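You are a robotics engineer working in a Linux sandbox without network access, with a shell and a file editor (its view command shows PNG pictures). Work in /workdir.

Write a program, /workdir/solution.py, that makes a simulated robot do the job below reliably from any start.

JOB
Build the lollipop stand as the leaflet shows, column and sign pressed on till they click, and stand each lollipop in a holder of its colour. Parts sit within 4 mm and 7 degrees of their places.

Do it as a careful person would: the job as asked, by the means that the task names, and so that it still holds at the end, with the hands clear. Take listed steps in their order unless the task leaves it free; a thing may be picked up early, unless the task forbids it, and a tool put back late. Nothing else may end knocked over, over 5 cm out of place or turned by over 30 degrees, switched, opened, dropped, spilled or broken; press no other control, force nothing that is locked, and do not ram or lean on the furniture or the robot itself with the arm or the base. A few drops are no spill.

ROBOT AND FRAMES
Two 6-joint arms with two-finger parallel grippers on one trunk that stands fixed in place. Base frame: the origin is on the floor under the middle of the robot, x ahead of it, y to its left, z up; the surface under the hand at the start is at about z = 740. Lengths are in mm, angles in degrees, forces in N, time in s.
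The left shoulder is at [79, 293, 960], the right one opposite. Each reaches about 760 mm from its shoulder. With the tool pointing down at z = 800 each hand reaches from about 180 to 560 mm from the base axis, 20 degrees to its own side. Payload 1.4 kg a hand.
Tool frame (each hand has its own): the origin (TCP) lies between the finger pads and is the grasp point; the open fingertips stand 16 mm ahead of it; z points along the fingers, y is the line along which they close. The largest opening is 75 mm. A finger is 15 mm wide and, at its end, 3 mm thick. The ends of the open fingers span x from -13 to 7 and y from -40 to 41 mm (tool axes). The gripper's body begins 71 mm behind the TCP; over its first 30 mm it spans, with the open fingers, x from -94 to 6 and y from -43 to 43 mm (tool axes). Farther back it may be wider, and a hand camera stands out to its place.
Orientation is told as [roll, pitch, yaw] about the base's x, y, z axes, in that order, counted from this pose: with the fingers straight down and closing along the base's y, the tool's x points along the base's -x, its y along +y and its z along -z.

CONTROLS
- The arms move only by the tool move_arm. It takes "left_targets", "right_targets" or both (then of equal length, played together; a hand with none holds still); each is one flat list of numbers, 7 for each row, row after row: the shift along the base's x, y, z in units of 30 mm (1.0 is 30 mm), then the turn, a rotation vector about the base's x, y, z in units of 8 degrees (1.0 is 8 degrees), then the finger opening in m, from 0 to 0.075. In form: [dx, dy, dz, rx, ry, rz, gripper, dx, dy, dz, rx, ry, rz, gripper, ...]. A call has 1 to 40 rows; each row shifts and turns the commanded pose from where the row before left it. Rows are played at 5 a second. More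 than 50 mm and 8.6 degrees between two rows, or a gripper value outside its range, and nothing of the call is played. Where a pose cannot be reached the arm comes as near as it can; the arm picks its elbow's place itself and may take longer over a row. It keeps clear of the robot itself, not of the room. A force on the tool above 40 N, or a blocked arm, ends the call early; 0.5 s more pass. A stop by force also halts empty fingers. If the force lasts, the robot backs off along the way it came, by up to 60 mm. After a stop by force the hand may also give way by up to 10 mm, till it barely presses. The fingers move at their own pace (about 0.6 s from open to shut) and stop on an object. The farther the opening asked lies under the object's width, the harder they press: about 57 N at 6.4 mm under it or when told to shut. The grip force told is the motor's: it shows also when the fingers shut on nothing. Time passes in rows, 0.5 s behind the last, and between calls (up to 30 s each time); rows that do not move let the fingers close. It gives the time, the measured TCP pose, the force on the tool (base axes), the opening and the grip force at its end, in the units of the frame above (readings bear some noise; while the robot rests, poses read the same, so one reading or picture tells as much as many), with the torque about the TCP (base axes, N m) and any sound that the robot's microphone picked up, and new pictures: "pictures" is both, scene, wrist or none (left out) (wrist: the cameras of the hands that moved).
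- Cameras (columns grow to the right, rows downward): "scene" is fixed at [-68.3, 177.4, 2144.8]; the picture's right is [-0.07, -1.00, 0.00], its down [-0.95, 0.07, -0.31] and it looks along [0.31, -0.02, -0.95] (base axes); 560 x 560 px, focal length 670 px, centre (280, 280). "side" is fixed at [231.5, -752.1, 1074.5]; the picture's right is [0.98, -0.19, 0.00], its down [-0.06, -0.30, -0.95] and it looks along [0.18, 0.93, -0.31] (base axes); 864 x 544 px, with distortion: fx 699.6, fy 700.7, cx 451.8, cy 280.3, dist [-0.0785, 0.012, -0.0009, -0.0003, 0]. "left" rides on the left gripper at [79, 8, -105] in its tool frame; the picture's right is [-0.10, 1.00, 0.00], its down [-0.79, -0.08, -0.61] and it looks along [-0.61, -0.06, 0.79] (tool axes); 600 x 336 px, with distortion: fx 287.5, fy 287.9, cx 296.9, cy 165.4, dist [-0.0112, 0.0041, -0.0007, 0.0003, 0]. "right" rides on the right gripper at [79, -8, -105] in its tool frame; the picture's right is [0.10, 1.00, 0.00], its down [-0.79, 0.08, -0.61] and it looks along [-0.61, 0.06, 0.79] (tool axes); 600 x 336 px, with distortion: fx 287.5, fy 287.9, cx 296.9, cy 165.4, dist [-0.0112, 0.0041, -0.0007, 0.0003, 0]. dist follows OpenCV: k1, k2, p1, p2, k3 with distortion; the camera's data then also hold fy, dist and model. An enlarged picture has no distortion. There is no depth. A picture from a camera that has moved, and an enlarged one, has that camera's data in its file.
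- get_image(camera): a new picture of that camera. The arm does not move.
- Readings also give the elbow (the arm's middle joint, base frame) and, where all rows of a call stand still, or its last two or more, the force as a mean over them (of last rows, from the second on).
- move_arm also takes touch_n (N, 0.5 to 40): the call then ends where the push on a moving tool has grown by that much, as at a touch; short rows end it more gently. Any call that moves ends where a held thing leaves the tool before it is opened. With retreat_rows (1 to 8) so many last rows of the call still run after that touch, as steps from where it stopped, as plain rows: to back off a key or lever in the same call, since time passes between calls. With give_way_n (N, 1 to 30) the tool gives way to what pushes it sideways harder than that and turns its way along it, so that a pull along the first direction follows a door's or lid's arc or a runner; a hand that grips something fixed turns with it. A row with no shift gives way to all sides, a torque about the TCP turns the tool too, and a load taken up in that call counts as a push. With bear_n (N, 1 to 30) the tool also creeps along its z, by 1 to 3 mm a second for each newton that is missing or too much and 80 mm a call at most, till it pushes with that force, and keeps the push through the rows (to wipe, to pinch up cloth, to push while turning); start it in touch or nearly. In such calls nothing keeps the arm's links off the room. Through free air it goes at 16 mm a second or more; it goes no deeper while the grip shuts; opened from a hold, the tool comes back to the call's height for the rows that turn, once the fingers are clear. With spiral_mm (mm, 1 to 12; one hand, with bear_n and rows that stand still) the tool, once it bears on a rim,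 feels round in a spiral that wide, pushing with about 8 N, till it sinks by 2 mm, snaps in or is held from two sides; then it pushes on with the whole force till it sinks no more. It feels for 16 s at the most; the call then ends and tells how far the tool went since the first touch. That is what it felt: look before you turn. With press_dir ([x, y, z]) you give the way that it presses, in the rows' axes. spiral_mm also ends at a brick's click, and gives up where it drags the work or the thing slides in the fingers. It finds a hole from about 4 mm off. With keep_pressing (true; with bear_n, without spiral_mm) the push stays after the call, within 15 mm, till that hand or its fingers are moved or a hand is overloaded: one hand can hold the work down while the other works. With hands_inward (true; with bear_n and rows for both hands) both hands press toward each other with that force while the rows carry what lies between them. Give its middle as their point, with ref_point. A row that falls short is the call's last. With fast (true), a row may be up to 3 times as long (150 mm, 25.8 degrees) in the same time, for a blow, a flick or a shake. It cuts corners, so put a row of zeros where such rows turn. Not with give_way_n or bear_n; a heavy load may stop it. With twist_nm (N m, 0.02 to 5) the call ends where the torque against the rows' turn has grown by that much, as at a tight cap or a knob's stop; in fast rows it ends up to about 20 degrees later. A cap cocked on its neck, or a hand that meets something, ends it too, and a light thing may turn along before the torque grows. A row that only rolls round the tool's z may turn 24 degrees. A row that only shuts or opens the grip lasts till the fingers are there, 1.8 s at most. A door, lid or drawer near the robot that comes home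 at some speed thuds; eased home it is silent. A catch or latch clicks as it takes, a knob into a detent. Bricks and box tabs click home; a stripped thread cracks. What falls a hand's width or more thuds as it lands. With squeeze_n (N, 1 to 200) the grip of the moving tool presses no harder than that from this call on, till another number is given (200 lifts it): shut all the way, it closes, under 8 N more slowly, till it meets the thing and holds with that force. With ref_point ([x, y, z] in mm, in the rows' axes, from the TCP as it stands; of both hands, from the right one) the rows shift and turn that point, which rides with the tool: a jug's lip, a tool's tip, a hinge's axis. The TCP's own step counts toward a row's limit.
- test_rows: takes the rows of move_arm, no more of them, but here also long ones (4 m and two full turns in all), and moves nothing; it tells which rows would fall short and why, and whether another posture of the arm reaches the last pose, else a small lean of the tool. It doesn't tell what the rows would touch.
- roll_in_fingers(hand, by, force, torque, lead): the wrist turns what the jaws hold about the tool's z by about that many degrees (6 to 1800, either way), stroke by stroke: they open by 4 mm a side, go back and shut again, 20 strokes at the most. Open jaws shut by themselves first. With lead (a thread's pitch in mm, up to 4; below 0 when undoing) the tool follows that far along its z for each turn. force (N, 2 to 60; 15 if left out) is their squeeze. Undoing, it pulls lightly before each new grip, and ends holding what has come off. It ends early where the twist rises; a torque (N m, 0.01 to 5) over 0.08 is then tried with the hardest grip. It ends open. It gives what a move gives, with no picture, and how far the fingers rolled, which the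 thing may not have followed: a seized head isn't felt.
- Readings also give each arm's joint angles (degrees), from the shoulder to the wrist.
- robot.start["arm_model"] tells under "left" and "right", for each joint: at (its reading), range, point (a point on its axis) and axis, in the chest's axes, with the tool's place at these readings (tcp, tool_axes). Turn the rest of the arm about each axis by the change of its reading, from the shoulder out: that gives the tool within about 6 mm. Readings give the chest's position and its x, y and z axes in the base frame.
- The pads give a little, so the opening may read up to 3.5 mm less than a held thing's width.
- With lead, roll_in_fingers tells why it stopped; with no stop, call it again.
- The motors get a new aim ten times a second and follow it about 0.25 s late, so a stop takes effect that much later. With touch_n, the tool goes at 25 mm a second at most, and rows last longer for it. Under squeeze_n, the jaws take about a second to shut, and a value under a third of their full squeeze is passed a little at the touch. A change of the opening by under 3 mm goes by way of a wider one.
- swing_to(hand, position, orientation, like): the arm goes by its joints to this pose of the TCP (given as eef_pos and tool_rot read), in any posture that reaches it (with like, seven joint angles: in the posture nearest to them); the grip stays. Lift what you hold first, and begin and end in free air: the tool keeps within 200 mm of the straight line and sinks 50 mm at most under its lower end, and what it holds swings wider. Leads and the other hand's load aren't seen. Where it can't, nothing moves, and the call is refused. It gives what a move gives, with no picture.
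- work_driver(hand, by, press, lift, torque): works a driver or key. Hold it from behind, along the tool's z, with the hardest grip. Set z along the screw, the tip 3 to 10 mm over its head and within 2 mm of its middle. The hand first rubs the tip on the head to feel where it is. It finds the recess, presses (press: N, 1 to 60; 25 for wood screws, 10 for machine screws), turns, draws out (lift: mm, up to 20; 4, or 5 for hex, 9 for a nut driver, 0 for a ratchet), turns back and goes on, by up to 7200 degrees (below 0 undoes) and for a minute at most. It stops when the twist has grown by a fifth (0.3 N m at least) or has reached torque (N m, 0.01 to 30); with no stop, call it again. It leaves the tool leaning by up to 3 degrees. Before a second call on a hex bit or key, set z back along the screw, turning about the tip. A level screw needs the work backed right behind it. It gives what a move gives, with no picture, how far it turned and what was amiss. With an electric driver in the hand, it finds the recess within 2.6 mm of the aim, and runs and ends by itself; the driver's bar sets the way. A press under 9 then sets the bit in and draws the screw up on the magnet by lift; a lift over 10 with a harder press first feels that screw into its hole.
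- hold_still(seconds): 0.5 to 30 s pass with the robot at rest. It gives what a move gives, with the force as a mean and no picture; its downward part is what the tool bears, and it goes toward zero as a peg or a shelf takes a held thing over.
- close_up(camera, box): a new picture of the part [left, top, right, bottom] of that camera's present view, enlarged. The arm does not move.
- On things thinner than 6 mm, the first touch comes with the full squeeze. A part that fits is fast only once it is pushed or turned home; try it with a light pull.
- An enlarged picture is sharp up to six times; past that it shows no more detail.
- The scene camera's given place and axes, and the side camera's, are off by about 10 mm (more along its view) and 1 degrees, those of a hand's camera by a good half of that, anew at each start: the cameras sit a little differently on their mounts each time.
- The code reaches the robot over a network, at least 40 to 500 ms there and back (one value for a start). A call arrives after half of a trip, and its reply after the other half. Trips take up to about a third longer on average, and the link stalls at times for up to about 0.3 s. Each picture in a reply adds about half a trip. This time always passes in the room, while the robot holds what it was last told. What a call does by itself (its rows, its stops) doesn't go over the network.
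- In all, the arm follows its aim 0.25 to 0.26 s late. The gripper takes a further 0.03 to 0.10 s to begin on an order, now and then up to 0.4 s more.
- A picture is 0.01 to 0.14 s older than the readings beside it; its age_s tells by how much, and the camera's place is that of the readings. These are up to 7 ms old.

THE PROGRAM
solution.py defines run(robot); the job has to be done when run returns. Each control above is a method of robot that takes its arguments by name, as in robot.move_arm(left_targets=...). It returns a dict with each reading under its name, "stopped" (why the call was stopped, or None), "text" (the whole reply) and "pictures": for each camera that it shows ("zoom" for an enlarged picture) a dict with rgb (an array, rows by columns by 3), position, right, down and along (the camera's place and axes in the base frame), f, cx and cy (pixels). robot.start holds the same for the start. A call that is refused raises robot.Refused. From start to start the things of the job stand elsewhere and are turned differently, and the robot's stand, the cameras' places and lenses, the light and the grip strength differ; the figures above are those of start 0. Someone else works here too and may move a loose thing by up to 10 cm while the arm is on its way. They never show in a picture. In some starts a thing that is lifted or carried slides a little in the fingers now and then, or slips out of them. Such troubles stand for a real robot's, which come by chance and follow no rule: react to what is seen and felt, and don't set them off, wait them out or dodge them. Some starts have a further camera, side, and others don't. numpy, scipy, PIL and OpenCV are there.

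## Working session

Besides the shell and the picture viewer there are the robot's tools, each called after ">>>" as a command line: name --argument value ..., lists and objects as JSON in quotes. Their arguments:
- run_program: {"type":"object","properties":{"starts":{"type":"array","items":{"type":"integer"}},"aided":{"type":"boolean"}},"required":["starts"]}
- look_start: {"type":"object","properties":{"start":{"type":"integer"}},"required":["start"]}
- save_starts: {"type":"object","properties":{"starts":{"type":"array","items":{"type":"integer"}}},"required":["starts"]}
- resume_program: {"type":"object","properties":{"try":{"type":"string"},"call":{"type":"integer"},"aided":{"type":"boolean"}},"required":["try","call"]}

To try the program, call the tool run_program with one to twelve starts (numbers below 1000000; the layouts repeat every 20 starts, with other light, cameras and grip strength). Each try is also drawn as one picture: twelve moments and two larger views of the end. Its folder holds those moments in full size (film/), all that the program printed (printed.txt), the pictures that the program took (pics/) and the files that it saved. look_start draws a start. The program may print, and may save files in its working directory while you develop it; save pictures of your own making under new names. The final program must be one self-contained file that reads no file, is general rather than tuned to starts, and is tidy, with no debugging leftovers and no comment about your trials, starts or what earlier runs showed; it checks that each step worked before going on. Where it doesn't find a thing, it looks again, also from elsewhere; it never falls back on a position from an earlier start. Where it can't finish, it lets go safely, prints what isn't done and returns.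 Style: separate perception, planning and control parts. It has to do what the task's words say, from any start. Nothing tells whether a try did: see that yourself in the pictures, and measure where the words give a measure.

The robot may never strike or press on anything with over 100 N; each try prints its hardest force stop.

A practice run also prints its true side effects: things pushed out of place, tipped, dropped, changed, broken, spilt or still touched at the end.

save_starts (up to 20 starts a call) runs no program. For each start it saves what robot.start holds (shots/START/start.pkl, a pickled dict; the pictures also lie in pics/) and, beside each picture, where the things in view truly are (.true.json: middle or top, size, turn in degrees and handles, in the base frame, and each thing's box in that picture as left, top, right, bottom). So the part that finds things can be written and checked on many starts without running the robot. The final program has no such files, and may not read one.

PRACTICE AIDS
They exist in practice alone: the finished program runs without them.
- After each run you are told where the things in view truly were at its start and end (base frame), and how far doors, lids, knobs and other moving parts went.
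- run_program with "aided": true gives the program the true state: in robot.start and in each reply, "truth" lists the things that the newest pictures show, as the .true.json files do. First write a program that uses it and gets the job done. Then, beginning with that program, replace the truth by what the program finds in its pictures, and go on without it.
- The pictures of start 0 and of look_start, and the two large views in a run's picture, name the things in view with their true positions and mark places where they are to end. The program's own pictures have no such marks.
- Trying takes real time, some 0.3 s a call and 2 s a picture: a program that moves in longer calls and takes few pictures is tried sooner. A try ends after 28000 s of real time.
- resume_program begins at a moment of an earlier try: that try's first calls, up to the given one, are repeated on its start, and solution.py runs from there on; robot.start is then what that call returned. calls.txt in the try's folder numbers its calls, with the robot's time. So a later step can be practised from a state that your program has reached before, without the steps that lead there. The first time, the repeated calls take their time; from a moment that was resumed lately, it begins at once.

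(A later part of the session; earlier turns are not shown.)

```bash
cd /workdir && cat dev/parts/20_perception.py dev/parts/25_calibration.py
```

```text
# ======================================================================================
# Perception
# ======================================================================================

def likeness(rgb, colour):
    """How much white-balanced pixels have one of the strong colours, from about 0 to 1."""
    r, g, b = rgb[..., 0], rgb[..., 1], rgb[..., 2]
    excess = {"red": lambda: r - np.maximum(g, b) - np.abs(g - b),
              "green": lambda: 1.2 * (g - np.maximum(r, b)),
              "purple": lambda: 1.2 * np.minimum(b - g, 3 * (r - g)),
              "yellow": lambda: 1.5 * (g - b) - 1.5 * np.maximum(r - g - 0.8 * (g - b), 2 * (g - r)).clip(0),
              "printed": lambda: 1.15 * (r - g) + 0.3 * (g - b) - np.maximum(b - r, 0)}[colour]()
    return np.clip(excess / (np.maximum(np.maximum(r, g), b) + 10), 0, 1)


def sample(image, pixels, outside=0):
    """Values of an image at pixel positions (..., 2)."""
    flat = np.asarray(pixels, np.float32).reshape(-1, 2)
    padded = np.resize(flat, (-(-len(flat) // 1024), 1024, 2))
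    values = cv2.remap(image, padded, None, cv2.INTER_LINEAR, borderValue=(outside,) * 4)
    values = values.reshape(-1, *image.shape[2:])[:len(flat)]
    return values.reshape(*np.shape(pixels)[:-1], *image.shape[2:])


def camera_pose(picture):
    left, _, right = np.linalg.svd(np.c_[picture["right"], picture["down"], picture["along"]])
    return pose(left @ right, picture["position"])


class Lens:
    """The projection of a camera, from points in its own axes to pixels."""

    def __init__(self, picture):
        self.focal = np.array([picture["f"], picture.get("fy", picture["f"])])
        self.centre = np.array([picture["cx"], picture["cy"]]) - 0.5
        self.radial = np.array(picture.get("dist", (0, 0))[:2], float)
        self.size = np.array(picture["rgb"].shape[1::-1])

    def _stretch(self, flat):
        square = np.minimum((flat ** 2).sum(axis=-1, keepdims=True), 2.0)
        return 1 + square * (self.radial[0] + square * self.radial[1])

    def pixels(self, points):
        flat = points[..., :2] / np.maximum(points[..., 2:], 1.0)
        return flat * self._stretch(flat) * self.focal + self.centre

    def ray(self, pixel):
        flat = bent = (np.asarray(pixel) - self.centre) / self.focal
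        for _ in range(3):
            flat = bent / self._stretch(flat)
        return unit(np.r_[flat, 1.0])

    def shows(self, pixels, border=3):
        return ((pixels > border) & (pixels < self.size - 1 - border)).all(axis=-1)


class View:
    """A white-balanced picture with the place of its camera."""

    def __init__(self, picture, place):
        self.lens = Lens(picture)
        self.pose = place
        image = picture["rgb"].astype(np.float32)
        pixels = image[::4, ::4].reshape(-1, 3)
        grey = pixels[(pixels.min(1) > 0.72 * pixels.max(1)) & (pixels.min(1) > 50) & (pixels.max(1) < 245)]
        tint = np.median(grey / grey.mean(1, keepdims=True), axis=0) if len(grey) > 200 else np.ones(3)
        self.image = image / tint.astype(np.float32)
        self.grey = self.image.mean(axis=2)
        self._masks = {}

    @property
    def eye(self):
        return self.pose[:3, 3]

    def pixels(self, points):
        return self.lens.pixels(apply(inverse(self.pose), points))

    def on_plane(self, pixel, height):
        ray = self.pose[:3, :3] @ self.lens.ray(pixel)
        return self.eye + ray * (height - self.eye[2]) / min(ray[2], -1e-3)

    def scale(self, point):
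        """Pixels to the millimetre at a point."""
        return self.lens.focal[0] / max(apply(inverse(self.pose), point)[2], 1.0)

    def mask(self, colour):
        if colour not in self._masks:
            self._masks[colour] = np.clip((likeness(self.image, colour) - 0.2) / 0.2, 0, 1)
        return self._masks[colour]


# ---- Fitting a model to the edges in a picture ---------------------------------------

def outline(thing, solid, view, spacing):
    """Points on a solid's outline (in the thing's axes) and their outward normals in the picture."""
    pixels = view.pixels(apply(thing.pose, solid.points))
    first = cv2.convexHull(pixels.astype(np.float32), returnPoints=False)[:, 0]
    second = np.roll(first, -1)
    sides = pixels[second] - pixels[first]
    lengths = np.linalg.norm(sides, axis=1) + 1e-9
    ends = np.r_[0, np.cumsum(lengths)]
    spacing = max(spacing, ends[-1] / 400)
    marks = np.arange(spacing / 2, ends[-1], spacing)
    k = np.searchsorted(ends, marks) - 1
    depths = np.maximum(apply(inverse(view.pose) @ thing.pose, solid.points)[:, 2], 1.0)
    share = (marks - ends[k]) / lengths[k]
    share = share / depths[second[k]] / (share / depths[second[k]] + (1 - share) / depths[first[k]])
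    points = solid.points[first[k]] * (1 - share[:, None]) + solid.points[second[k]] * share[:, None]
    return points, np.c_[sides[k, 1], -sides[k, 0]] / lengths[k, None]


def visible_outline(thing, solid, view, others, spacing=4):
    points, normals = outline(thing, solid, view, spacing)
    placed = apply(thing.pose, points)
    keep = view.lens.shows(view.pixels(placed))
    if solid.shown:
        keep &= solid.shown(points, apply(inverse(thing.pose), view.eye))
    for other in [thing, *others]:
        if keep.any():
            keep[keep] = ~other.hides(placed[keep], view.eye, skip=solid if other is thing else None)
    return points[keep], normals[keep]


def nearest_edges(view, pixels, normals, colour, reach):
    """Along each normal, the offset of the likeliest edge of a solid of that colour (or NaN)."""
    offsets = np.arange(-np.ceil(reach) - 5, np.ceil(reach) + 5.1, 0.5)
    across = np.c_[-normals[:, 1], normals[:, 0]]
    lines = pixels[:, None] + offsets[None, :, None] * normals[:, None]
    lines = np.clip([lines + side * across[:, None] for side in (-1, 0, 1)], 0, view.lens.size - 1)
    profiles = sample(view.image, lines).mean(axis=0)
    slopes = 2 * np.linalg.norm(gaussian_filter1d(profiles, 1.5, axis=1, order=1), axis=2)
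    smooth = gaussian_filter1d(profiles, 1.0, axis=1)
    inside, outside = np.roll(smooth, 4, axis=1), np.roll(smooth, -4, axis=1)
    contrast = slopes / (smooth.max(axis=2) + 25)
    if colour in ("white", "dark"):
        neutral = inside.min(axis=2) + 12 > 0.72 * inside.max(axis=2)
        brighter = inside.mean(axis=2) > outside.mean(axis=2)
        merit = np.sqrt(contrast) * neutral * (np.where(brighter, 1, 0.7) if colour == "white" else ~brighter)
    else:
        step = likeness(inside, colour) - likeness(outside, colour)
        merit = np.sqrt(contrast) * np.where(step > 0.12, np.sqrt(np.abs(step)), 0)
    peaks = (slopes >= np.roll(slopes, 1, axis=1)) & (slopes > np.roll(slopes, -1, axis=1)) & (contrast > 0.022)
    merit = merit * peaks * (np.abs(offsets) <= reach) * np.exp(-0.7 * (offsets / reach) ** 2)
    best, rows = np.clip(merit.argmax(axis=1), 1, len(offsets) - 2), np.arange(len(pixels))
    before, peak, after = (slopes[rows, best + k] for k in (-1, 0, 1))
    fraction = 0.5 * (before - after) / np.minimum(before - 2 * peak + after, -1e-6)
    return np.where(merit[rows, best] > 0, offsets[best] + 0.5 * fraction, np.nan)


def trace(thing, view, others, reach):
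    """Outline points of a thing (base frame), with their normals and the edge found for each."""
    traced = [np.zeros((0, 7))]
    for solid in (solid for solid in thing.solids if solid.colour):
        points, normals = visible_outline(thing, solid, view, others)
        if len(points):
            points = apply(thing.pose, points)
            pixels = view.pixels(points)
            offsets = nearest_edges(view, pixels, normals, solid.colour, reach)
            traced.append(np.c_[points, normals, pixels + offsets[:, None] * normals])
    traced = np.vstack(traced)
    return traced[:, :3], traced[:, 3:5], traced[:, 5:]


class Fit:
    """A fitted pose, its covariance in its own axes, and the share of the outline that was seen."""

    def __init__(self, place, covariance=None, support=0.0, count=0):
        self.pose = place
        self.covariance = covariance
        self.support = support
        self.count = count


def fit_pose(thing, view, spread, reach=4.0, others=()):
    """Move a thing till its outline lies on the picture's edges.

    spread: how far it may shift along and turn about the base's axes.
    reach: how many mm off the outline may be at first.
    """
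    start = current = thing.pose
    axes = np.kron(np.eye(2), start[:3, :3])
    prior = axes.T @ np.diag(1 / np.square(spread, dtype=float)) @ axes
    widest = np.clip(reach * view.scale(thing.middle), 3, 40)
    for window in [*np.geomspace(widest, 2.5, 2 + int(np.log2(widest / 2.5) * 1.3)), 2.5]:
        points, normals, edges = trace(Thing(thing.kind, current, thing.solids), view, others, window)
        found = ~np.isnan(edges[:, 0])
        if found.sum() < 12:
            return Fit(start)
        local, normals, edges = apply(inverse(current), points[found]), normals[found], edges[found]

        def misfit(place):
            return ((view.pixels(apply(place, local)) - edges) * normals).sum(axis=1)

        for _ in range(3):
            errors = misfit(current)
            slopes = np.array([misfit(nudged(current, step)) - errors for step in np.eye(6) * 0.01]).T * 100
            weights = 0.25 / (1 + (errors / max(window / 4, 0.7)) ** 2)
            information = (slopes.T * weights) @ slopes + prior
            pull = slopes.T @ (weights * errors) + prior @ difference(start, current)
            current = nudged(current, -np.linalg.solve(information, pull))
    close = int((np.abs(misfit(current)) < 1.3).sum())
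    return Fit(current, np.linalg.inv(information), close / len(points), close)


def best_fit(candidates, view, spread, reach=4.0, others=()):
    fits = [fit_pose(candidate, view, spread, reach, others) for candidate in candidates]
    return max(fits, key=lambda fit: fit.support * fit.count ** 0.25)


def stick_direction(view, tool, ball, angle, spread):
    """The pose of a held lollipop with its ball at that point of the tool, and how plainly its stick ends.

    Tries sticks within spread degrees of the angle for edges along their sides and at their end.
    """
    light = cv2.GaussianBlur(np.log(view.image + 25), (0, 0), max(0.6, 0.2 * view.scale(apply(tool, ball))))
    centre, steps, counts = np.array([angle, 0.0]), np.array([1.0, 0.6]), (int(spread), int(spread))
    for _ in range(2):
        grid = centre + steps * np.stack(np.meshgrid(*[np.arange(-n, n + 1) for n in counts]), -1).reshape(-1, 2)
        poses = tool @ shift(*ball) @ turn("y", grid[:, 0] + 180) @ turn("x", grid[:, 1])
        way = -poses[:, None, :3, 2]
        tips = poses[:, None, :3, 3] + STICK_REACH * way
        sideways = unit(np.cross(way, tips - view.eye))
        rim = unit(np.cross(sideways, way))

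        def step(first, second):
            pixels = view.pixels(np.array([first, second]))
            values = sample(light, pixels)
            return np.sqrt(np.linalg.norm(values[0] - values[1], axis=-1).clip(0, 0.6)) * view.lens.shows(pixels[0])

        def flanks(distances):
            axis = tips + np.array(distances)[:, None] * way
            return np.mean([step(axis + k * (STICK_RADIUS - 0.6) * sideways, axis + k * (STICK_RADIUS + 0.6) * sideways)
                            for k in (1, -1)], axis=(0, 2))

        slant = np.radians([-50, -25, 0, 25, 50])[:, None]
        outward = np.cos(slant) * rim * np.sign((rim * (view.eye - tips)).sum(-1))[..., None] + np.sin(slant) * sideways
        end = tips + (STICK_RADIUS - 0.3) * outward - 0.4 * way
        ending = step(end - 1.3 * way, end + 1.3 * way).mean(axis=1)
        ending += flanks([-1.5, -3, -4.5, -6]) - flanks([5, 7, 9, 11])
        scores = 2 * flanks(np.arange(-52, -6, 3)) + ending - 0.1 * ((grid[:, 0] - angle) / spread) ** 2
        best = scores.argmax()
        centre, steps, counts = grid[best], steps / 4, (5, 4)
    return poses[best], ending[best], scores[best] - ending[best]


# ---- Finding things on the table -----------------------------------------------------

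class Plan:
    """A picture resampled on a level plane, as a map with x along its rows and y along its columns."""

    CELL = 2.0

    def __init__(self, view, height, region):
        self.view = view
        (self.x0, x1), (self.y0, y1) = region
        xs, ys = np.meshgrid(np.arange(self.x0, x1, self.CELL), np.arange(self.y0, y1, self.CELL), indexing="ij")
        self.pixels = view.pixels(np.stack([xs, ys, np.full(xs.shape, height)], axis=-1))

    def of(self, image):
        cell = self.CELL * self.view.scale(self.view.on_plane(self.view.lens.size / 2, TABLE_HEIGHT))
        return sample(cv2.GaussianBlur(image, (0, 0), max(0.3, 0.4 * cell)), self.pixels)

    def around(self, values, inner, outer):
        """Mean of a map over a ring round each cell."""
        steps = np.arange(-(outer // self.CELL), outer // self.CELL + 1) * self.CELL
        radii = np.hypot(*np.meshgrid(steps, steps))
        ring = ((radii >= inner) & (radii <= outer)).astype(np.float32)
        return cv2.filter2D(values, -1, ring / ring.sum(), borderType=cv2.BORDER_CONSTANT)

    def at_offset(self, values, offset):
        return np.roll(values, np.round(-np.asarray(offset) / self.CELL).astype(int), axis=(0, 1))

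    def peaks(self, score, floor, apart):
        """(cell, xy) of the local maxima over floor, the best first."""
        cells = np.argwhere((score == maximum_filter(score, int(apart / self.CELL) * 2 + 1)) & (score > floor))
        cells = sorted(map(tuple, cells), key=lambda cell: -score[cell])
        return [(cell, np.array([self.x0, self.y0]) + np.array(cell) * self.CELL) for cell in cells]


def find_base(view, table, region):
    """A dark disc with a bright post, on a lighter table."""
    plan = Plan(view, table + 12, region)
    light = np.log(plan.of(view.grey) + 10)
    ways = rings([(1, 0)], 24)[:, :2]
    rim = np.mean([np.clip(plan.at_offset(light, 90 * way) - plan.at_offset(light, 68 * way), -0.25, 0.25)
                   for way in ways], axis=0)
    for cell, xy in plan.peaks(rim, 0.12, 60)[:4]:
        top = sample(view.grey, view.pixels(rings([(r, table + 52) for r in (0, 7, 14)], 8, xy)))
        disc = plan.around(light, 40, 66)[cell]
        even = plan.around(light ** 2, 40, 66)[cell] - disc ** 2 < 0.3 ** 2
        if even and np.log(np.percentile(top, 80) + 10) > disc + 0.35:
            return Thing("base", resting_pose("base", xy, 0, table))
    return None


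def find_tier(kind, view, height, region):
    """The ring of coloured holders of a tier whose foot is at that height: [(score, thing)]."""
    plan = Plan(view, height + 15, region)
    spots = {}
    for colour in {colour for colour, _ in HOLDERS[kind]}:
        mask = plan.of(view.mask(colour))
        spots[colour] = np.clip(plan.around(mask, 0, 7) - 1.5 * plan.around(mask, 13, 19), 0, 0.6) / 0.6
    yaws = np.arange(0, 90, 3.0)
    scores = np.array([np.mean([plan.at_offset(spots[colour], apply(turn("z", yaw), (*centre, 0))[:2])
                                for colour, centre in HOLDERS[kind]], axis=0) for yaw in yaws])
    best = scores.max(axis=0)
    return [(best[cell], Thing(kind, resting_pose(kind, xy, yaws[scores[:, cell[0], cell[1]].argmax()], height)))
            for cell, xy in plan.peaks(best, 0.5 if kind == "large tier" else 0.6, 40)]


def silhouette(thing, view, corner, shape, colours):
    """Where a thing shows those colours, in a window of the picture."""
    canvas = np.zeros(shape, np.float32)
    for solid in sorted(thing.solids, key=lambda s: -np.linalg.norm(apply(thing.pose, s.centre) - view.eye)):
        hull = cv2.convexHull(np.round((view.pixels(apply(thing.pose, solid.points)) - corner) * 8).astype(np.int32))
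        cv2.fillConvexPoly(canvas, hull, float(solid.colour in colours), shift=3)
    return canvas


def find_tall_part(kind, view, table, region):
    """The column or the sign, standing or lying, from the shape of its patch of colour: [(score, thing)]."""
    colours = ("yellow",) if kind == "column" else ("red", "printed")
    mask = (view.mask("yellow" if kind == "column" else "printed") > 0.3).astype(np.uint8)
    size = int(8 * view.scale(view.on_plane(view.lens.size / 2, table))) | 1
    mask = cv2.morphologyEx(mask, cv2.MORPH_CLOSE, cv2.getStructuringElement(cv2.MORPH_ELLIPSE, (size, size)))
    count, labels, boxes, centres = cv2.connectedComponentsWithStats(mask)
    found = []
    for label in range(1, count):
        spot = view.on_plane(centres[label], table + 45)
        area = boxes[label, 4] / view.scale(spot) ** 2
        if not (800 < area < 16000 and all(low < v < high for v, (low, high) in zip(spot, region))):
            continue
        border = int(60 * view.scale(spot))
        corner = np.maximum(boxes[label, :2] - border, 0)
        window = np.s_[corner[1]:boxes[label, 1] + boxes[label, 3] + border,
                       corner[0]:boxes[label, 0] + boxes[label, 2] + border]
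        patch = (labels[window] == label).astype(np.float32)
        if kind == "sign" and (view.mask("red")[window] * patch).sum() < 0.4 * patch.sum():
            continue
        options = []
        for lying, heading in [(False, a) for a in range(0, 90, 10)] + [(True, a) for a in range(0, 360, 10)]:
            level = table + (17 if lying else 60)
            xy = view.on_plane(centres[label], level)
            for _ in range(3):
                guess = Thing(kind, resting_pose(kind, xy, heading, table, lying))
                drawn = silhouette(guess, view, corner, patch.shape, colours)
                moments = cv2.moments(drawn)
                middle = corner + np.array([moments["m10"], moments["m01"]]) / max(moments["m00"], 1)
                xy = xy + view.on_plane(centres[label], level) - view.on_plane(middle, level)
            options.append(((drawn * patch).sum() / np.maximum(drawn, patch).sum() - 0.06 * lying, guess))
        found.append(max(options, key=lambda option: option[0]))
    return [(score, thing) for score, thing in found if score > 0.55]


def stick_heading(view, xy, table):
    """The heading of a lying lollipop with its ball at xy, and how plainly its stick shows."""
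    headings = np.arange(0, 360, 1.5)
    poses = shift(xy[0], xy[1], 0) @ turn("z", headings) @ resting_pose("red", (0, 0), 0, table)
    points = apply(poses, [(0, 0, -along) for along in np.arange(27, 78, 2.5)])
    sideways = 4.8 * unit(np.cross(points - view.eye, poses[:, None, :3, 2]))
    light = cv2.GaussianBlur(view.image.min(axis=2), (0, 0), max(0.4, 0.6 * view.scale(poses[0, :3, 3])))
    middle, left, right = (sample(light, view.pixels(points + k * sideways)) for k in (0, 1, -1))
    ridges = (middle - (left + right) / 2 - np.abs(left - right) / 4) / (middle + 10)
    scores = gaussian_filter1d(np.clip(ridges, -0.05, 0.16).mean(axis=1), 1.0, mode="wrap")
    return headings[scores.argmax()], scores.max()


def find_lollipops(colour, view, table, region):
    """Lollipops lying at that height, each a ball of colour with a bright stick: [(score, thing)]."""
    plan = Plan(view, table + BALL_RADIUS, region)
    mask = plan.of(view.mask(colour))
    fill, beside = plan.around(mask, 0, 13), plan.around(mask, 20, 26)
    found = []
    for cell, xy in plan.peaks(np.where(beside < 0.3, fill, 0), 0.42, 14):
        heading, plainness = stick_heading(view, xy, table)
        if plainness > 0.02 and all(np.linalg.norm(other.position[:2] - xy) > 20 for _, other in found):
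            score = fill[cell] - beside[cell] + 4 * min(plainness, 0.1)
            found.append((score, Thing(colour, resting_pose(colour, xy, heading, table))))
    return found


def find_leaflet(view, base):
    """The leaflet's easel behind the base, as an obstacle: a bright sheet leaning back."""
    width, back, top = 210, 149, 257
    sheet = np.array([(0, -width, 0), (0, width, 0), (back, width, top), (back, -width, top)], float)
    shares = np.linspace(0.08, 0.92, 10)[:, None]
    rim = np.vstack([a + shares * (b - a) for a, b in zip(sheet, np.roll(sheet, -1, axis=0))])
    inward = np.repeat(unit(np.roll(sheet, -2, axis=0) - np.roll(sheet, -1, axis=0)), len(shares), axis=0)
    paper = cv2.GaussianBlur(np.log(view.image[..., :2].mean(axis=2) + 10), (0, 0), 0.8)
    centre, steps = np.array([base.position[0] + 210, base.position[1], 0]), np.array([9, 9, 3.0])
    for counts in ((13, 26, 13), (4, 4, 4)):
        grid = centre + steps * np.stack(np.meshgrid(*[np.arange(-n, n + 1) for n in counts]), -1).reshape(-1, 3)
        poses = turn("z", grid[:, 2])
        poses[:, :3, 3] = np.c_[grid[:, :2], np.full(len(grid), base.position[2])]
        inside, outside = (sample(paper, view.pixels(apply(poses, rim + k * inward)), np.nan) for k in (6, -6))
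        scores = np.nan_to_num(np.clip(inside - outside, -0.1, 0.12)).mean(axis=1)
        centre, steps = grid[scores.argmax()], steps / 4
    easel = Solid([*sheet, (230, -width, 0), (230, width, 0)])
    return Thing("leaflet", poses[scores.argmax()], [easel], doubt=8.0)


def find_things(view, table, region, kinds, known=()):
    """Things of those kinds that rest on the table within region ((x from, to), (y from, to)), the best first.

    What belongs to the known things, or lies behind them, is left out.
    """
    found = []
    for kind in sorted(kinds, key=lambda kind: kind in LOLLIPOPS):
        finder = find_tier if kind in HOLDERS else find_lollipops if kind in LOLLIPOPS else find_tall_part
        for score, thing in sorted(finder(kind, view, table, region), key=lambda option: -option[0]):
            middle = thing.middle[None]
            taken = [*known, *(other for _, other in found if other.kind in PARTS)]
            if not any(other.distance(middle, np.zeros(1), 20)[0] < 5 or other.hides(middle, view.eye)[0]
                       for other in taken):
                found.append((score, thing))
                if kind in PARTS:
                    break
    trace_log("found", [(t.kind, round(float(s), 2), t.position) for s, t in found])
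    return [thing for _, thing in found]


def mosaic(wide, tiles, factor):
    """A picture enlarged by factor, with close-ups laid over their parts of it."""
    size = np.array(wide["rgb"].shape[1::-1]) * factor
    big = {**wide, **{key: wide[key] * factor for key in ("f", "cx", "cy")}}
    big["rgb"] = cv2.resize(wide["rgb"], tuple(size), interpolation=cv2.INTER_CUBIC)
    for tile in tiles:
        scale = big["f"] / tile["f"]
        corner = np.array([big["cx"] - scale * tile["cx"], big["cy"] - scale * tile["cy"]]) + (scale - 1) / 2
        cv2.warpAffine(tile["rgb"], np.c_[np.eye(2) * scale, corner], tuple(size), big["rgb"],
                       borderMode=cv2.BORDER_TRANSPARENT)
    return big


# ---- Where the hands and their cameras truly are -------------------------------------

class Calibration:
    """A Kalman filter over the errors of both arms and the poses of the landmarks they have seen.

    An arm has joint offsets, joints that yield to gravity, a camera that sits a little off its
    place, and slack, which is new in each picture. The first state is the error of the table's height.
    """

    OFFSETS, YIELDING, MOUNT, SLACK = (slice(6 * k, 6 * k + 6) for k in range(4))
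    ARM_SPREAD = np.r_[2, 2, 2, 2, 2, 3, 0.01, 0.25, 0.25, 0.4, 0.4, 0.01,
                       5, 5, 5, 1, 1, 1, 0.12, 0.08, 0.08, 0.12, 0.12, 0.15]
    FIT_FLOOR = np.diag(np.square([0.15, 0.15, 0.15, 0.1, 0.1, 0.15]))

    def __init__(self, mounts):
        self.mounts = mounts
        self.state, self.covariance = np.zeros(1), np.array([[9.0]])
        self.blocks, self.anchors = {}, {}
        for side in SIDES:
            self._start_block(side, self.ARM_SPREAD)

    def _start_block(self, name, spread):
        if name not in self.blocks:
            self.blocks[name] = len(self.state) + np.arange(len(spread))
            self.state = np.pad(self.state, (0, len(spread)))
            self.covariance = np.pad(self.covariance, (0, len(spread)))
        self._forget(self.blocks[name], spread)

    def _forget(self, indices, spread):
        self.state[indices] = self.covariance[indices] = self.covariance[:, indices] = 0
        self.covariance[indices, indices] = np.square(spread)

    @property
    def table(self):
        return TABLE_HEIGHT + self.state[0]

    def joint_errors(self, side, joints, state=None):
        errors = (self.state if state is None else state)[self.blocks[side]]
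        sag = errors[self.YIELDING] * ARMS[side].gravity_torques(joints)
        return errors[self.OFFSETS] + errors[self.SLACK] + sag

    def read_joints(self, side, joints):
        """What the joints read when they truly stand at these angles."""
        return joints - self.joint_errors(side, joints - self.joint_errors(side, joints))

    def mount(self, side, state=None):
        """The hand camera's pose in the tool's axes."""
        return nudged(self.mounts[side], (self.state if state is None else state)[self.blocks[side]][self.MOUNT])

    def camera(self, side, read, state=None):
        return ARMS[side].forward(read + self.joint_errors(side, read, state)) @ self.mount(side, state)

    def anchor(self, name, place, spread):
        """Begin to track a landmark, or begin anew; spread is along and about the base's axes."""
        self.anchors[name] = shift(0, 0, -self.state[0]) @ place
        self._start_block(name, spread)

    def loosen(self, name, spread):
        self.covariance[self.blocks[name], self.blocks[name]] += np.square(spread)

    def landmark(self, name, state=None):
        state = self.state if state is None else state
        anchor, change = self.anchors[name], state[self.blocks[name]]
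        return pose(rotation(change[3:]) @ anchor[:3, :3], anchor[:3, 3] + change[:3] + state[0] * UP)

    def new_picture(self, side):
        self._forget(self.blocks[side][self.SLACK], self.ARM_SPREAD[self.SLACK])

    def observe(self, side, read, name, seen, covariance):
        """Take in a landmark's pose in a hand camera's axes; False if it is at odds with the rest."""

        def miss(state):
            return difference(seen, inverse(self.camera(side, read, state)) @ self.landmark(name, state))

        state = self.state
        steps = np.eye(len(state)) * 0.01
        for _ in range(3):
            errors, slopes = miss(state), np.zeros((6, len(state)))
            for k in np.r_[0, self.blocks[side], self.blocks[name]]:
                slopes[:, k] = (miss(state + steps[k]) - errors) * 100
            innovation = slopes @ (state - self.state) - errors
            certainty = np.linalg.inv(slopes @ self.covariance @ slopes.T + covariance + self.FIT_FLOOR)
            gain = self.covariance @ slopes.T @ certainty
            state = self.state + gain @ innovation
        surprise = innovation @ certainty @ innovation
        trace_log("!observe", side, name, surprise, innovation)
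        if surprise > 60:
            return False
        covariance = self.covariance - gain @ slopes @ self.covariance
        self.state, self.covariance = state, (covariance + covariance.T) / 2
        return True
```

```bash
cd /workdir && cat dev/parts/28_world.py dev/parts/40_control.py
```

```text
# ---- What is known of the table ------------------------------------------------------

class World:
    """The loose things, the obstacles, and the stand as far as it is built."""

    ROBOT = Thing("robot", np.eye(4), [box_solid((-40, 186), (-405, 405), (826, 900)),
                                       box_solid((-80, 80), (-80, 80), (826, 1600))])
    TABLE = [box_solid((100, 1100), (-1100, 1100), (-40, 0))]

    def __init__(self, calibration):
        self.calibration = calibration
        self.leaflet = Thing("leaflet", np.eye(4), [box_solid((620, 1000), (-400, 500), (700, 1000))])
        self.loose = []
        self.built = []
        self.filled = []

    @property
    def table(self):
        return self.calibration.table

    def part(self, kind):
        return Thing(kind, self.calibration.landmark(kind))

    def seat(self, kind):
        """Where a part belongs; the same turned by quarter turns is as good."""
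        if kind in ("small tier", "sign") and "column" in self.built:
            return self.part("column").pose @ shift(0, 0, SEAT_HEIGHTS[kind] - SEAT_HEIGHTS["column"])
        return self.part("base").pose @ shift(0, 0, SEAT_HEIGHTS[kind])

    def free_holders(self, colour):
        return [(tier, k) for tier in HOLDERS for k, (shade, _) in enumerate(HOLDERS[tier])
                if shade == colour and (tier, k) not in self.filled]

    def remaining(self):
        """What is not yet in its place, in the order of the leaflet."""
        return [kind for kind in STEPS
                for _ in (self.free_holders(kind) if kind in LOLLIPOPS else {kind} - {*self.built})]

    def missing(self):
        """What is neither in its place nor known to lie on the table."""
        return Counter(self.remaining()) - Counter(thing.kind for thing in self.loose)

    def standing(self, holder):
        """The lollipop as it stands, or will stand, in a holder (tier, number)."""
        tier, number = holder
        colour, centre = HOLDERS[tier][number]
        return Thing(colour, self.part(tier).pose @ shift(*centre, HOLDER_FLOOR + STICK_REACH), doubt=3.0)

    def stand(self):
        return [self.part(kind) for kind in self.built] + [self.standing(holder) for holder in self.filled]

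    def things(self, but=None):
        return self.stand() + [thing for thing in [*self.loose, self.leaflet] if thing is not but]

    def obstacles(self, but=None):
        return [self.ROBOT, Thing("table", shift(0, 0, self.table), self.TABLE), *self.things(but)]


class Eyes:
    """Takes pictures, and keeps the world and the calibration up to date with them."""

    REGION = ((120, 860), (-640, 760))
    ON_TABLE = (30, 30, 0.3, 0.15, 0.15, 30)

    def __init__(self, robot, world):
        self.robot, self.world, self.calibration = robot, world, world.calibration
        self.lenses = {side: Lens(robot.start["pictures"][side]) for side in SIDES}
        self.scene = self.base = None
        self.scene_pose = camera_pose(robot.start["pictures"]["scene"])
        self.pairs = []
        self.dismissed = []

    # The scene camera

    def _scene_view(self):
        wide = self.robot.get_image(camera="scene")["pictures"]["scene"]
        view = View(wide, self.scene_pose)
        factor = int(np.clip(np.ceil(0.8 / view.scale(np.array([400, 50, TABLE_HEIGHT]))), 2, 3))
        xs, ys = (np.linspace(*span, 30) for span in self.REGION)
        pixels = view.pixels(np.array(list(itertools.product(xs, ys, [TABLE_HEIGHT]))))
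        tile = view.lens.size // factor
        corners = np.unique(pixels[view.lens.shows(pixels)] // tile, axis=0).astype(int) * tile
        tiles = [self.robot.close_up(camera="scene", box=np.r_[corner, corner + tile].tolist())["pictures"]["zoom"]
                 for corner in corners]
        return View(mosaic(wide, tiles, factor), self.scene_pose)

    def survey(self):
        """Find the loose things anew from above; the arms have to be parked."""
        world = self.world
        self.scene = self._scene_view()
        world.loose = []
        if not world.built:
            base = find_base(self.scene, world.table, self.REGION)
            if base:
                self._take_base(base)
                base.pixel = self.scene.pixels(base.middle)
        self._take_things(self.scene, self.REGION)
        for thing in world.loose:
            thing.pixel = self.scene.pixels(thing.middle)

    def _take_base(self, base):
        self.calibration.anchor("base", base.pose, self.ON_TABLE)
        self.world.built.append("base")
        self.base = base
        self.world.leaflet = find_leaflet(self.scene, base)
        self.world.leaflet.pixel = self.scene.pixels(self.world.leaflet.middle)

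    def _take_things(self, view, region):
        world = self.world
        for thing in find_things(view, world.table, region, list(world.missing()), world.things()):
            known = [other.position for other in world.loose + self.dismissed if other.kind == thing.kind]
            if thing.kind in world.missing() and all(np.linalg.norm(thing.position - p) > 24 for p in known):
                thing.doubt = 5.0 if len(self.pairs) > 1 else 25.0
                world.loose.append(thing)

    def scan(self, arm, region):
        """Look for the missing things with a hand camera."""
        view = self._hand_view(arm)
        base = not self.world.built and find_base(view, self.world.table, region)
        if base:
            self._take_base(base)
        self._take_things(view, region)

    def _align_scene(self, pixel, point):
        """Correct the scene camera, and all that it alone has seen, by a point that a hand camera has measured."""
        given = camera_pose(self.robot.start["pictures"]["scene"])
        self.pairs.append((self.scene.lens.ray(pixel), point))
        rays, points = (np.array(column) for column in zip(*self.pairs))

        def misses(change):
            seen = apply(inverse(nudged(given, change)), points)
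            off = np.cross(seen, rays) / 2
            return np.r_[(off / (1 + (off ** 2).sum(axis=1, keepdims=True) / 9) ** 0.35).ravel(),
                         change / (12, 12, 20, 1.2, 1.2, 1.2)]

        self.scene.pose = self.scene_pose = nudged(given, least_squares(misses, np.zeros(6)).x)
        for thing in self.world.things():
            if thing.pixel is not None:
                thing.pose = shift(*self.scene.on_plane(thing.pixel, thing.middle[2]) - thing.middle) @ thing.pose
                thing.doubt = min(thing.doubt, 8.0 if len(self.pairs) < 4 else 5.0)

    def unchanged(self):
        """Whether the loose things that the scene camera can see still show their colours in their places."""
        view = View(self.robot.get_image(camera="scene")["pictures"]["scene"], self.scene_pose)
        for thing in self.world.loose:
            colour = {"large tier": "green", "small tier": "purple", "column": "yellow", "sign": "red"}
            solids = [s for s in thing.solids if s.colour == colour.get(thing.kind, thing.kind)]
            points = apply(thing.pose, [solid.centre for solid in solids])
            hidden = np.any([other.hides(points, view.eye) for other in self.world.obstacles(thing)], axis=0)
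            points = points[view.lens.shows(view.pixels(points)) & ~hidden]
            around = points[:, None] + rings([(0, 0), (5, 0), (9, 0)], 8)
            if len(points) and sample(view.mask(solids[0].colour), view.pixels(around)).max(axis=1).mean() < 0.4:
                trace_log("!changed", thing.kind, thing.position)
                return False
        return True

    # The hand cameras

    def _hand_view(self, arm, things=(), margin=10.0):
        """A picture from a hand's camera, enlarged so far that it still shows the things."""
        side, lens = arm.side, self.lenses[arm.side]
        self.calibration.new_picture(side)
        box = np.r_[0, 0, lens.size]
        if things:
            back = inverse(self.calibration.camera(side, arm.read_joints))
            points = np.vstack([apply(back @ thing.pose, solid.points) for thing in things for solid in thing.solids])
            pixels, border = lens.pixels(points), margin * lens.focal[0] / max(points[:, 2].mean(), 100)
            low, high = pixels.min(axis=0) - border, pixels.max(axis=0) + border
            size = np.clip((np.minimum(high, lens.size) - np.maximum(low, 0)) / lens.size, 0.3, 1).max() * lens.size
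            corner = np.clip((np.minimum(high, lens.size) + np.maximum(low, 0) - size) / 2, 0, lens.size - size)
            box = np.r_[corner, corner + size]
        if box[2] - box[0] > 0.9 * lens.size[0]:
            picture = self.robot.get_image(camera=side)["pictures"][side]
        else:
            picture = self.robot.close_up(camera=side, box=box.round().astype(int).tolist())["pictures"]["zoom"]
        arm.read_pose = camera_pose(picture) @ inverse(self.calibration.mounts[side])
        return View(picture, self.calibration.camera(side, arm.read_joints))

    def _in_the_way(self, arm, kind=None, but=None):
        """All that may hide a thing from a hand's camera."""
        things = [thing for thing in self.world.things(but) if thing.kind != kind] + hand_things(arm.pose, arm.gap)
        return things + ([Thing(arm.load.kind, arm.pose @ arm.load.pose)] if arm.load else [])

    def _observe(self, arm, view, kind, fit):
        taken = self.calibration.observe(arm.side, arm.read_joints, kind, inverse(view.pose) @ fit.pose, fit.covariance)
        view.pose = self.calibration.camera(arm.side, arm.read_joints)
        return taken

    def measure(self, arm, thing, search=60.0):
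        """Measure a thing that rests on the table within search mm of where it is thought to be."""
        kind, table = thing.kind, self.world.table
        view = self._hand_view(arm, [thing], search * 0.7)
        region = [(v - search, v + search) for v in thing.middle[:2]]
        guesses = [thing]
        for height in (0, -18, 18) if search > 80 else (0,):
            if kind == "base":
                guesses += filter(None, [find_base(view, table + height, region)])
            elif search > 20 or kind in LOLLIPOPS:
                found = find_things(view, table + height, region, [kind], self.world.stand())
                guesses += sorted(found, key=lambda other: np.linalg.norm(other.middle - thing.middle))[:1]
        if kind in ("base", "column", "sign") and search > 20:
            guesses += [Thing(kind, guesses[-1].pose @ turn("z", a)) for a in (18, -18, 36, -36)
                        if not is_lying(guesses[-1])]
        spread = (8, 8, 0.7, 0.3, 0.3, 10) if kind in LOLLIPOPS else (20, 20, 20, 5, 5, 20)
        others = self._in_the_way(arm, "base" if kind == "base" else None, thing)
        fit = best_fit(guesses, view, spread, 8 if search > 80 else 4, others)
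        trace_log("!measure", kind, fit.support, fit.count, fit.pose[:3, 3] - thing.position)
        trace_log("fit", Thing(kind, fit.pose), view.pose)
        if fit.support < 0.55 or fit.count < 30:
            return False
        seen = Thing(kind, fit.pose)
        place = resting_pose(kind, seen.middle, heading_of(seen), table, is_lying(seen))
        if kind not in LOLLIPOPS:
            if is_lying(seen):
                fit.pose = seen.pose = nearest_turn(seen.pose, place)
            if not (thing.tracked and self._observe(arm, view, kind, fit)):
                self.calibration.anchor(kind, place, self.ON_TABLE)
                thing.tracked = self._observe(arm, view, kind, fit)
            place = self.calibration.landmark(kind) if thing.tracked else seen.pose
        pixel, thing.pixel, thing.pose, thing.doubt = thing.pixel, None, place, 0.0
        if pixel is not None:
            self._align_scene(pixel, thing.middle)
        return True

    def check_stand(self, arm, kinds, view=None):
        """Refine the calibration on built parts; returns those that were seen to be in their places."""
        view = view or self._hand_view(arm, [self.world.part(kind) for kind in kinds])
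        seen = []
        for kind in kinds:
            fit = fit_pose(self.world.part(kind), view, (5, 5, 5, 2, 2, 4), 4, self._in_the_way(arm, kind))
            trace_log("!stand", kind, fit.support, fit.count)
            trace_log("fit", Thing(kind, fit.pose), view.pose)
            if fit.support > 0.5 and fit.count > 40 and self._observe(arm, view, kind, fit):
                seen.append(kind)
        return seen

    def check_load(self, arm, landmarks=(), spread=8.0):
        """Measure how a thing sits in the fingers, and the arm's pose by parts of the stand; False if it can't."""
        load = arm.load
        shown = [Thing(load.kind, arm.pose @ load.pose), *(self.world.part(kind) for kind in landmarks)]
        view = self._hand_view(arm, shown)
        tool, fingers = arm.pose, hand_things(arm.pose, arm.gap)
        if load.kind in LOLLIPOPS:
            balls = [Thing(load.kind, tool @ shift(x, 0, z) @ load.pose, SOLIDS[load.kind][:1])
                     for x, z in ((0, 0), (4, 0), (-4, 0), (0, 5))]
            fit = fit_pose(balls[0], view, (2, 2, 2, 0.1, 0.1, 0.1), 3, fingers)
            if fit.support < 0.7:
                fit = best_fit(balls, view, (4, 4, 4, 0.1, 0.1, 0.1), 4, fingers)
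            ball = apply(inverse(tool), fit.pose[:3, 3])
            place, ending, flank = stick_direction(view, tool, ball, stick_angle(load.pose), spread)
            good = fit.support > 0.45 and ending > 0.25
            trace_log("!ball", fit.support, fit.count, ball, "stick", stick_angle(inverse(tool) @ place), (inverse(tool) @ place)[1, 2] * 57.3, ending, flank)
        else:
            guess = Thing(load.kind, tool @ load.pose)
            fit = fit_pose(guess, view, (3, 3, 3, 3, 3, 3), 4, fingers)
            if fit.support < 0.7:
                slid = [Thing(load.kind, tool @ turn("y", a) @ shift(x, 0, z) @ load.pose)
                        for a in (0, 7, -7, 15, -15) for x, z in ((0, 0), (5, 3), (-5, 3))]
                fit = best_fit(slid, view, (6, 6, 6, 5, 5, 5), 5, fingers)
            place, good = fit.pose, fit.support > 0.5
            trace_log("!held", fit.support, fit.count, difference(tool @ load.pose, place))
        trace_log("fit", Thing(load.kind, place), view.pose)
        if good:
            load.pose = inverse(tool) @ place
        self.check_stand(arm, landmarks, view)
        return good

    def stands(self, arm, holder):
        """Whether a lollipop stands upright in its holder."""
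        lollipop = self.world.standing(holder)
        view = self._hand_view(arm, [lollipop], 15)
        ball = Thing(lollipop.kind, lollipop.pose, lollipop.solids[:1])
        fit = fit_pose(ball, view, (6, 6, 2, 0.1, 0.1, 0.1), 8, hand_things(arm.pose, arm.gap))
        off = fit.pose[:3, 3] - lollipop.position
        trace_log("!stands", fit.support, fit.count, off)
        trace_log("fit", Thing(ball.kind, fit.pose), view.pose)
        return fit.support > 0.4 and np.linalg.norm(off) < 11


# ======================================================================================
# Control
# ======================================================================================

def told_pose(reading, side):
    turned = Rotation.from_euler("xyz", reading[f"{side}_tool_rot"], degrees=True).as_matrix()
    return pose(turned @ TOOL_DOWN[:3, :3], reading[f"{side}_eef_pos"])


def paced(kinematics, start, end, stride):
    """Postures, one for each row, that ease from start to end at stride mm a row or less."""
    tools = kinematics.forward(np.linspace(start, end, 9))
    travel = np.linalg.norm(np.diff(tools[:, :3, 3], axis=0), axis=1).max() * 8
    turning = np.linalg.norm(rotation_vector(tools[1:, :3, :3] @ inverse(tools)[:-1, :3, :3]), axis=1).max() * 8
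    count = int(max(travel / stride, turning / 7.5, np.abs(end - start).max() / 9.0)) + 3
    speeds = np.minimum(np.minimum(np.arange(count), np.arange(count)[::-1]) + 1, 3)
    return start + (np.cumsum(speeds) / speeds.sum())[:, None] * (end - start)


class Arm:
    """Moves one arm to true poses, making up for its calibration and its soft joints.

    FRICTION is how many degrees a joint trails its command; STIFFNESS is in N m per radian.
    """

    FRICTION = np.array([0.19, 0.72, 0.33, 0.35, 0.27, 0.26])
    STIFFNESS = np.array([80, 80, 80, 10, 10, 10.0])

    def __init__(self, robot, side, calibration):
        self.robot, self.side, self.calibration = robot, side, calibration
        self.kinematics = ARMS[side]
        self._note(robot.start)
        self.command = self.read_pose
        self.opening = 75.0
        self.load = None

    def _note(self, reading):
        self.reading, self.read_pose = reading, told_pose(reading, self.side)

    @property
    def read_joints(self):
        return self.kinematics.solve(self.read_pose)[0]

    @property
    def joints(self):
        read = self.read_joints
        return read + self.calibration.joint_errors(self.side, read)

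    @property
    def pose(self):
        return self.kinematics.forward(self.joints)

    @property
    def gap(self):
        return self.reading[f"{self.side}_opening"]

    @property
    def body(self):
        return Body(self.side, self.gap, self.load)

    def _play(self, commands, **options):
        """Send commanded poses as rows."""
        rows = []
        for command in commands:
            step = np.r_[(command[:3, 3] - self.command[:3, 3]) / 30,
                         rotation_vector(command[:3, :3] @ self.command[:3, :3].T) / 8]
            count = int(max(np.linalg.norm(step[:3]) / 1.6, np.linalg.norm(step[3:]) / 1.06)) + 1
            rows += [[*(step / count).tolist(), self.opening / 1000]] * count
            self.command = command
        for first in range(0, len(rows), 40):
            self._note(self.robot.move_arm(**{f"{self.side}_targets": sum(rows[first:first + 40], [])}, **options))
            stopped = self.reading["stopped"]
            if stopped:
                self._regain()
                raise Setback(f"the {self.side} arm {stopped}")

    def _regain(self):
        """A stop leaves the commanded pose unknown: set it to where the arm is."""
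        self.command = self.read_pose
        place = {"position": self.reading[f"{self.side}_eef_pos"], "orientation": self.reading[f"{self.side}_tool_rot"]}
        try:
            self._note(self.robot.swing_to(hand=self.side, **place))
        except self.robot.Refused:
            self._note(self.robot.hold_still(seconds=0.5))

    def _track(self, postures):
        """Go through postures, with each joint's command ahead by what its friction takes."""
        before = self.read_joints
        leads = np.clip(self.kinematics.solve(self.command)[0] - before, -self.FRICTION, self.FRICTION)
        commands = []
        for goal in self.calibration.read_joints(self.side, np.asarray(postures)):
            leads = np.clip(leads + 8 * (goal - before), -self.FRICTION, self.FRICTION)
            commands.append(goal + leads)
            before = goal
        self._play(self.kinematics.forward(np.array(commands)))

    def follow(self, waypoints):
        """Go through waypoints (joint angles), slowing down at each."""
        points, stride = [self.joints, *waypoints], 30 if self.load else 42
        self._track(np.vstack([paced(self.kinematics, a, b, stride) for a, b in zip(points, points[1:])]))

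    def sweep(self, poses):
        """Go through tool poses, one in each row."""
        postures, room = self.kinematics.solve(np.asarray(poses))
        if room.min() < -1.5:
            raise Setback(f"a pose is out of the {self.side} arm's reach")
        self._track(postures)

    def slide(self, goal, stride=10.0):
        """Go straight to a tool pose."""
        start = self.pose
        change = difference(start, goal)
        count = int(max(np.linalg.norm(change[:3]) / stride, np.linalg.norm(change[3:]) / 5)) + 1
        self.sweep([nudged(start, change * share) for share in np.arange(1, count + 1) / count])

    def miss(self, goal, point=(0, 0, 0)):
        """How far a point of the tool is from where it would be at the goal."""
        return apply(self.pose, point) - apply(goal, point)

    def _levers(self, point):
        """How far a point of the tool moves, in mm per radian of each joint; and the joints' axes."""
        axes, pivots = self.kinematics.joint_lines(self.joints)
        return np.cross(axes, apply(self.pose, point) - pivots), axes

    def _nudge(self, goal, point):
        """A small step that brings a point of the tool to its place, with the joints that stick least."""
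        levers, axes = self._levers(point)
        slopes = np.vstack([np.radians(levers.T) / 0.3, axes.T / 0.4, np.diag(8 * self.FRICTION)])
        wanted = np.r_[-self.miss(goal, point) / 0.3, rotation_vector(goal[:3, :3] @ self.pose[:3, :3].T) / 0.4]
        step = np.linalg.lstsq(slopes, np.pad(wanted, (0, 6)), rcond=None)[0]
        commanded = self.kinematics.solve(self.command)[0]
        slack = np.maximum(self.FRICTION - np.sign(step) * (commanded - self.read_joints), 0)
        step = 0.8 * step + 0.75 * slack * np.clip(step / 0.08, -1, 1)
        self._play([self.kinematics.forward(commanded + step)])

    def settle(self, goal, tolerance, point=(0, 0, 0)):
        """Go to a pose and correct till a point of the tool is within tolerance of its place."""
        misses = []
        for _ in range(12):
            miss = np.linalg.norm(self.miss(goal, point) * (1, 1, 0.7))
            misses.append(miss)
            if miss < tolerance:
                break
            if miss > 4 or np.linalg.norm(difference(self.pose, goal)[3:]) > 1.2:
                self.slide(goal, 6)
            else:
                self._nudge(goal, point)
        trace_log("!settle", np.array(misses))
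        if np.linalg.norm(self.miss(goal, point)) > tolerance + 2.5:
            raise Setback(f"the {self.side} arm does not get to its pose")

    def press(self, force, point):
        """Push straight down at a point of the tool, which has to be in touch; 0 takes all load off."""
        torques = self._levers(point)[0] @ (-force * UP) / 1000
        start = self.kinematics.solve(self.command)[0]
        end = self.read_joints + np.degrees(torques / self.STIFFNESS)
        count = int(np.abs(end - start).max() / 2) + 1
        self._play(self.kinematics.forward(np.linspace(start, end, count + 1)[1:]))

    def heard(self, sound):
        return sound in self.reading["text"].lower()

    def set_fingers(self, opening, squeeze=None):
        if squeeze or opening != self.opening:
            self.opening = opening
            self._play([self.command], **({"squeeze_n": squeeze} if squeeze else {}))

    def holds(self, kind):
        return abs(self.gap - GRIPS[kind].width + 0.8) < 3.5 and self.opening == 0
```

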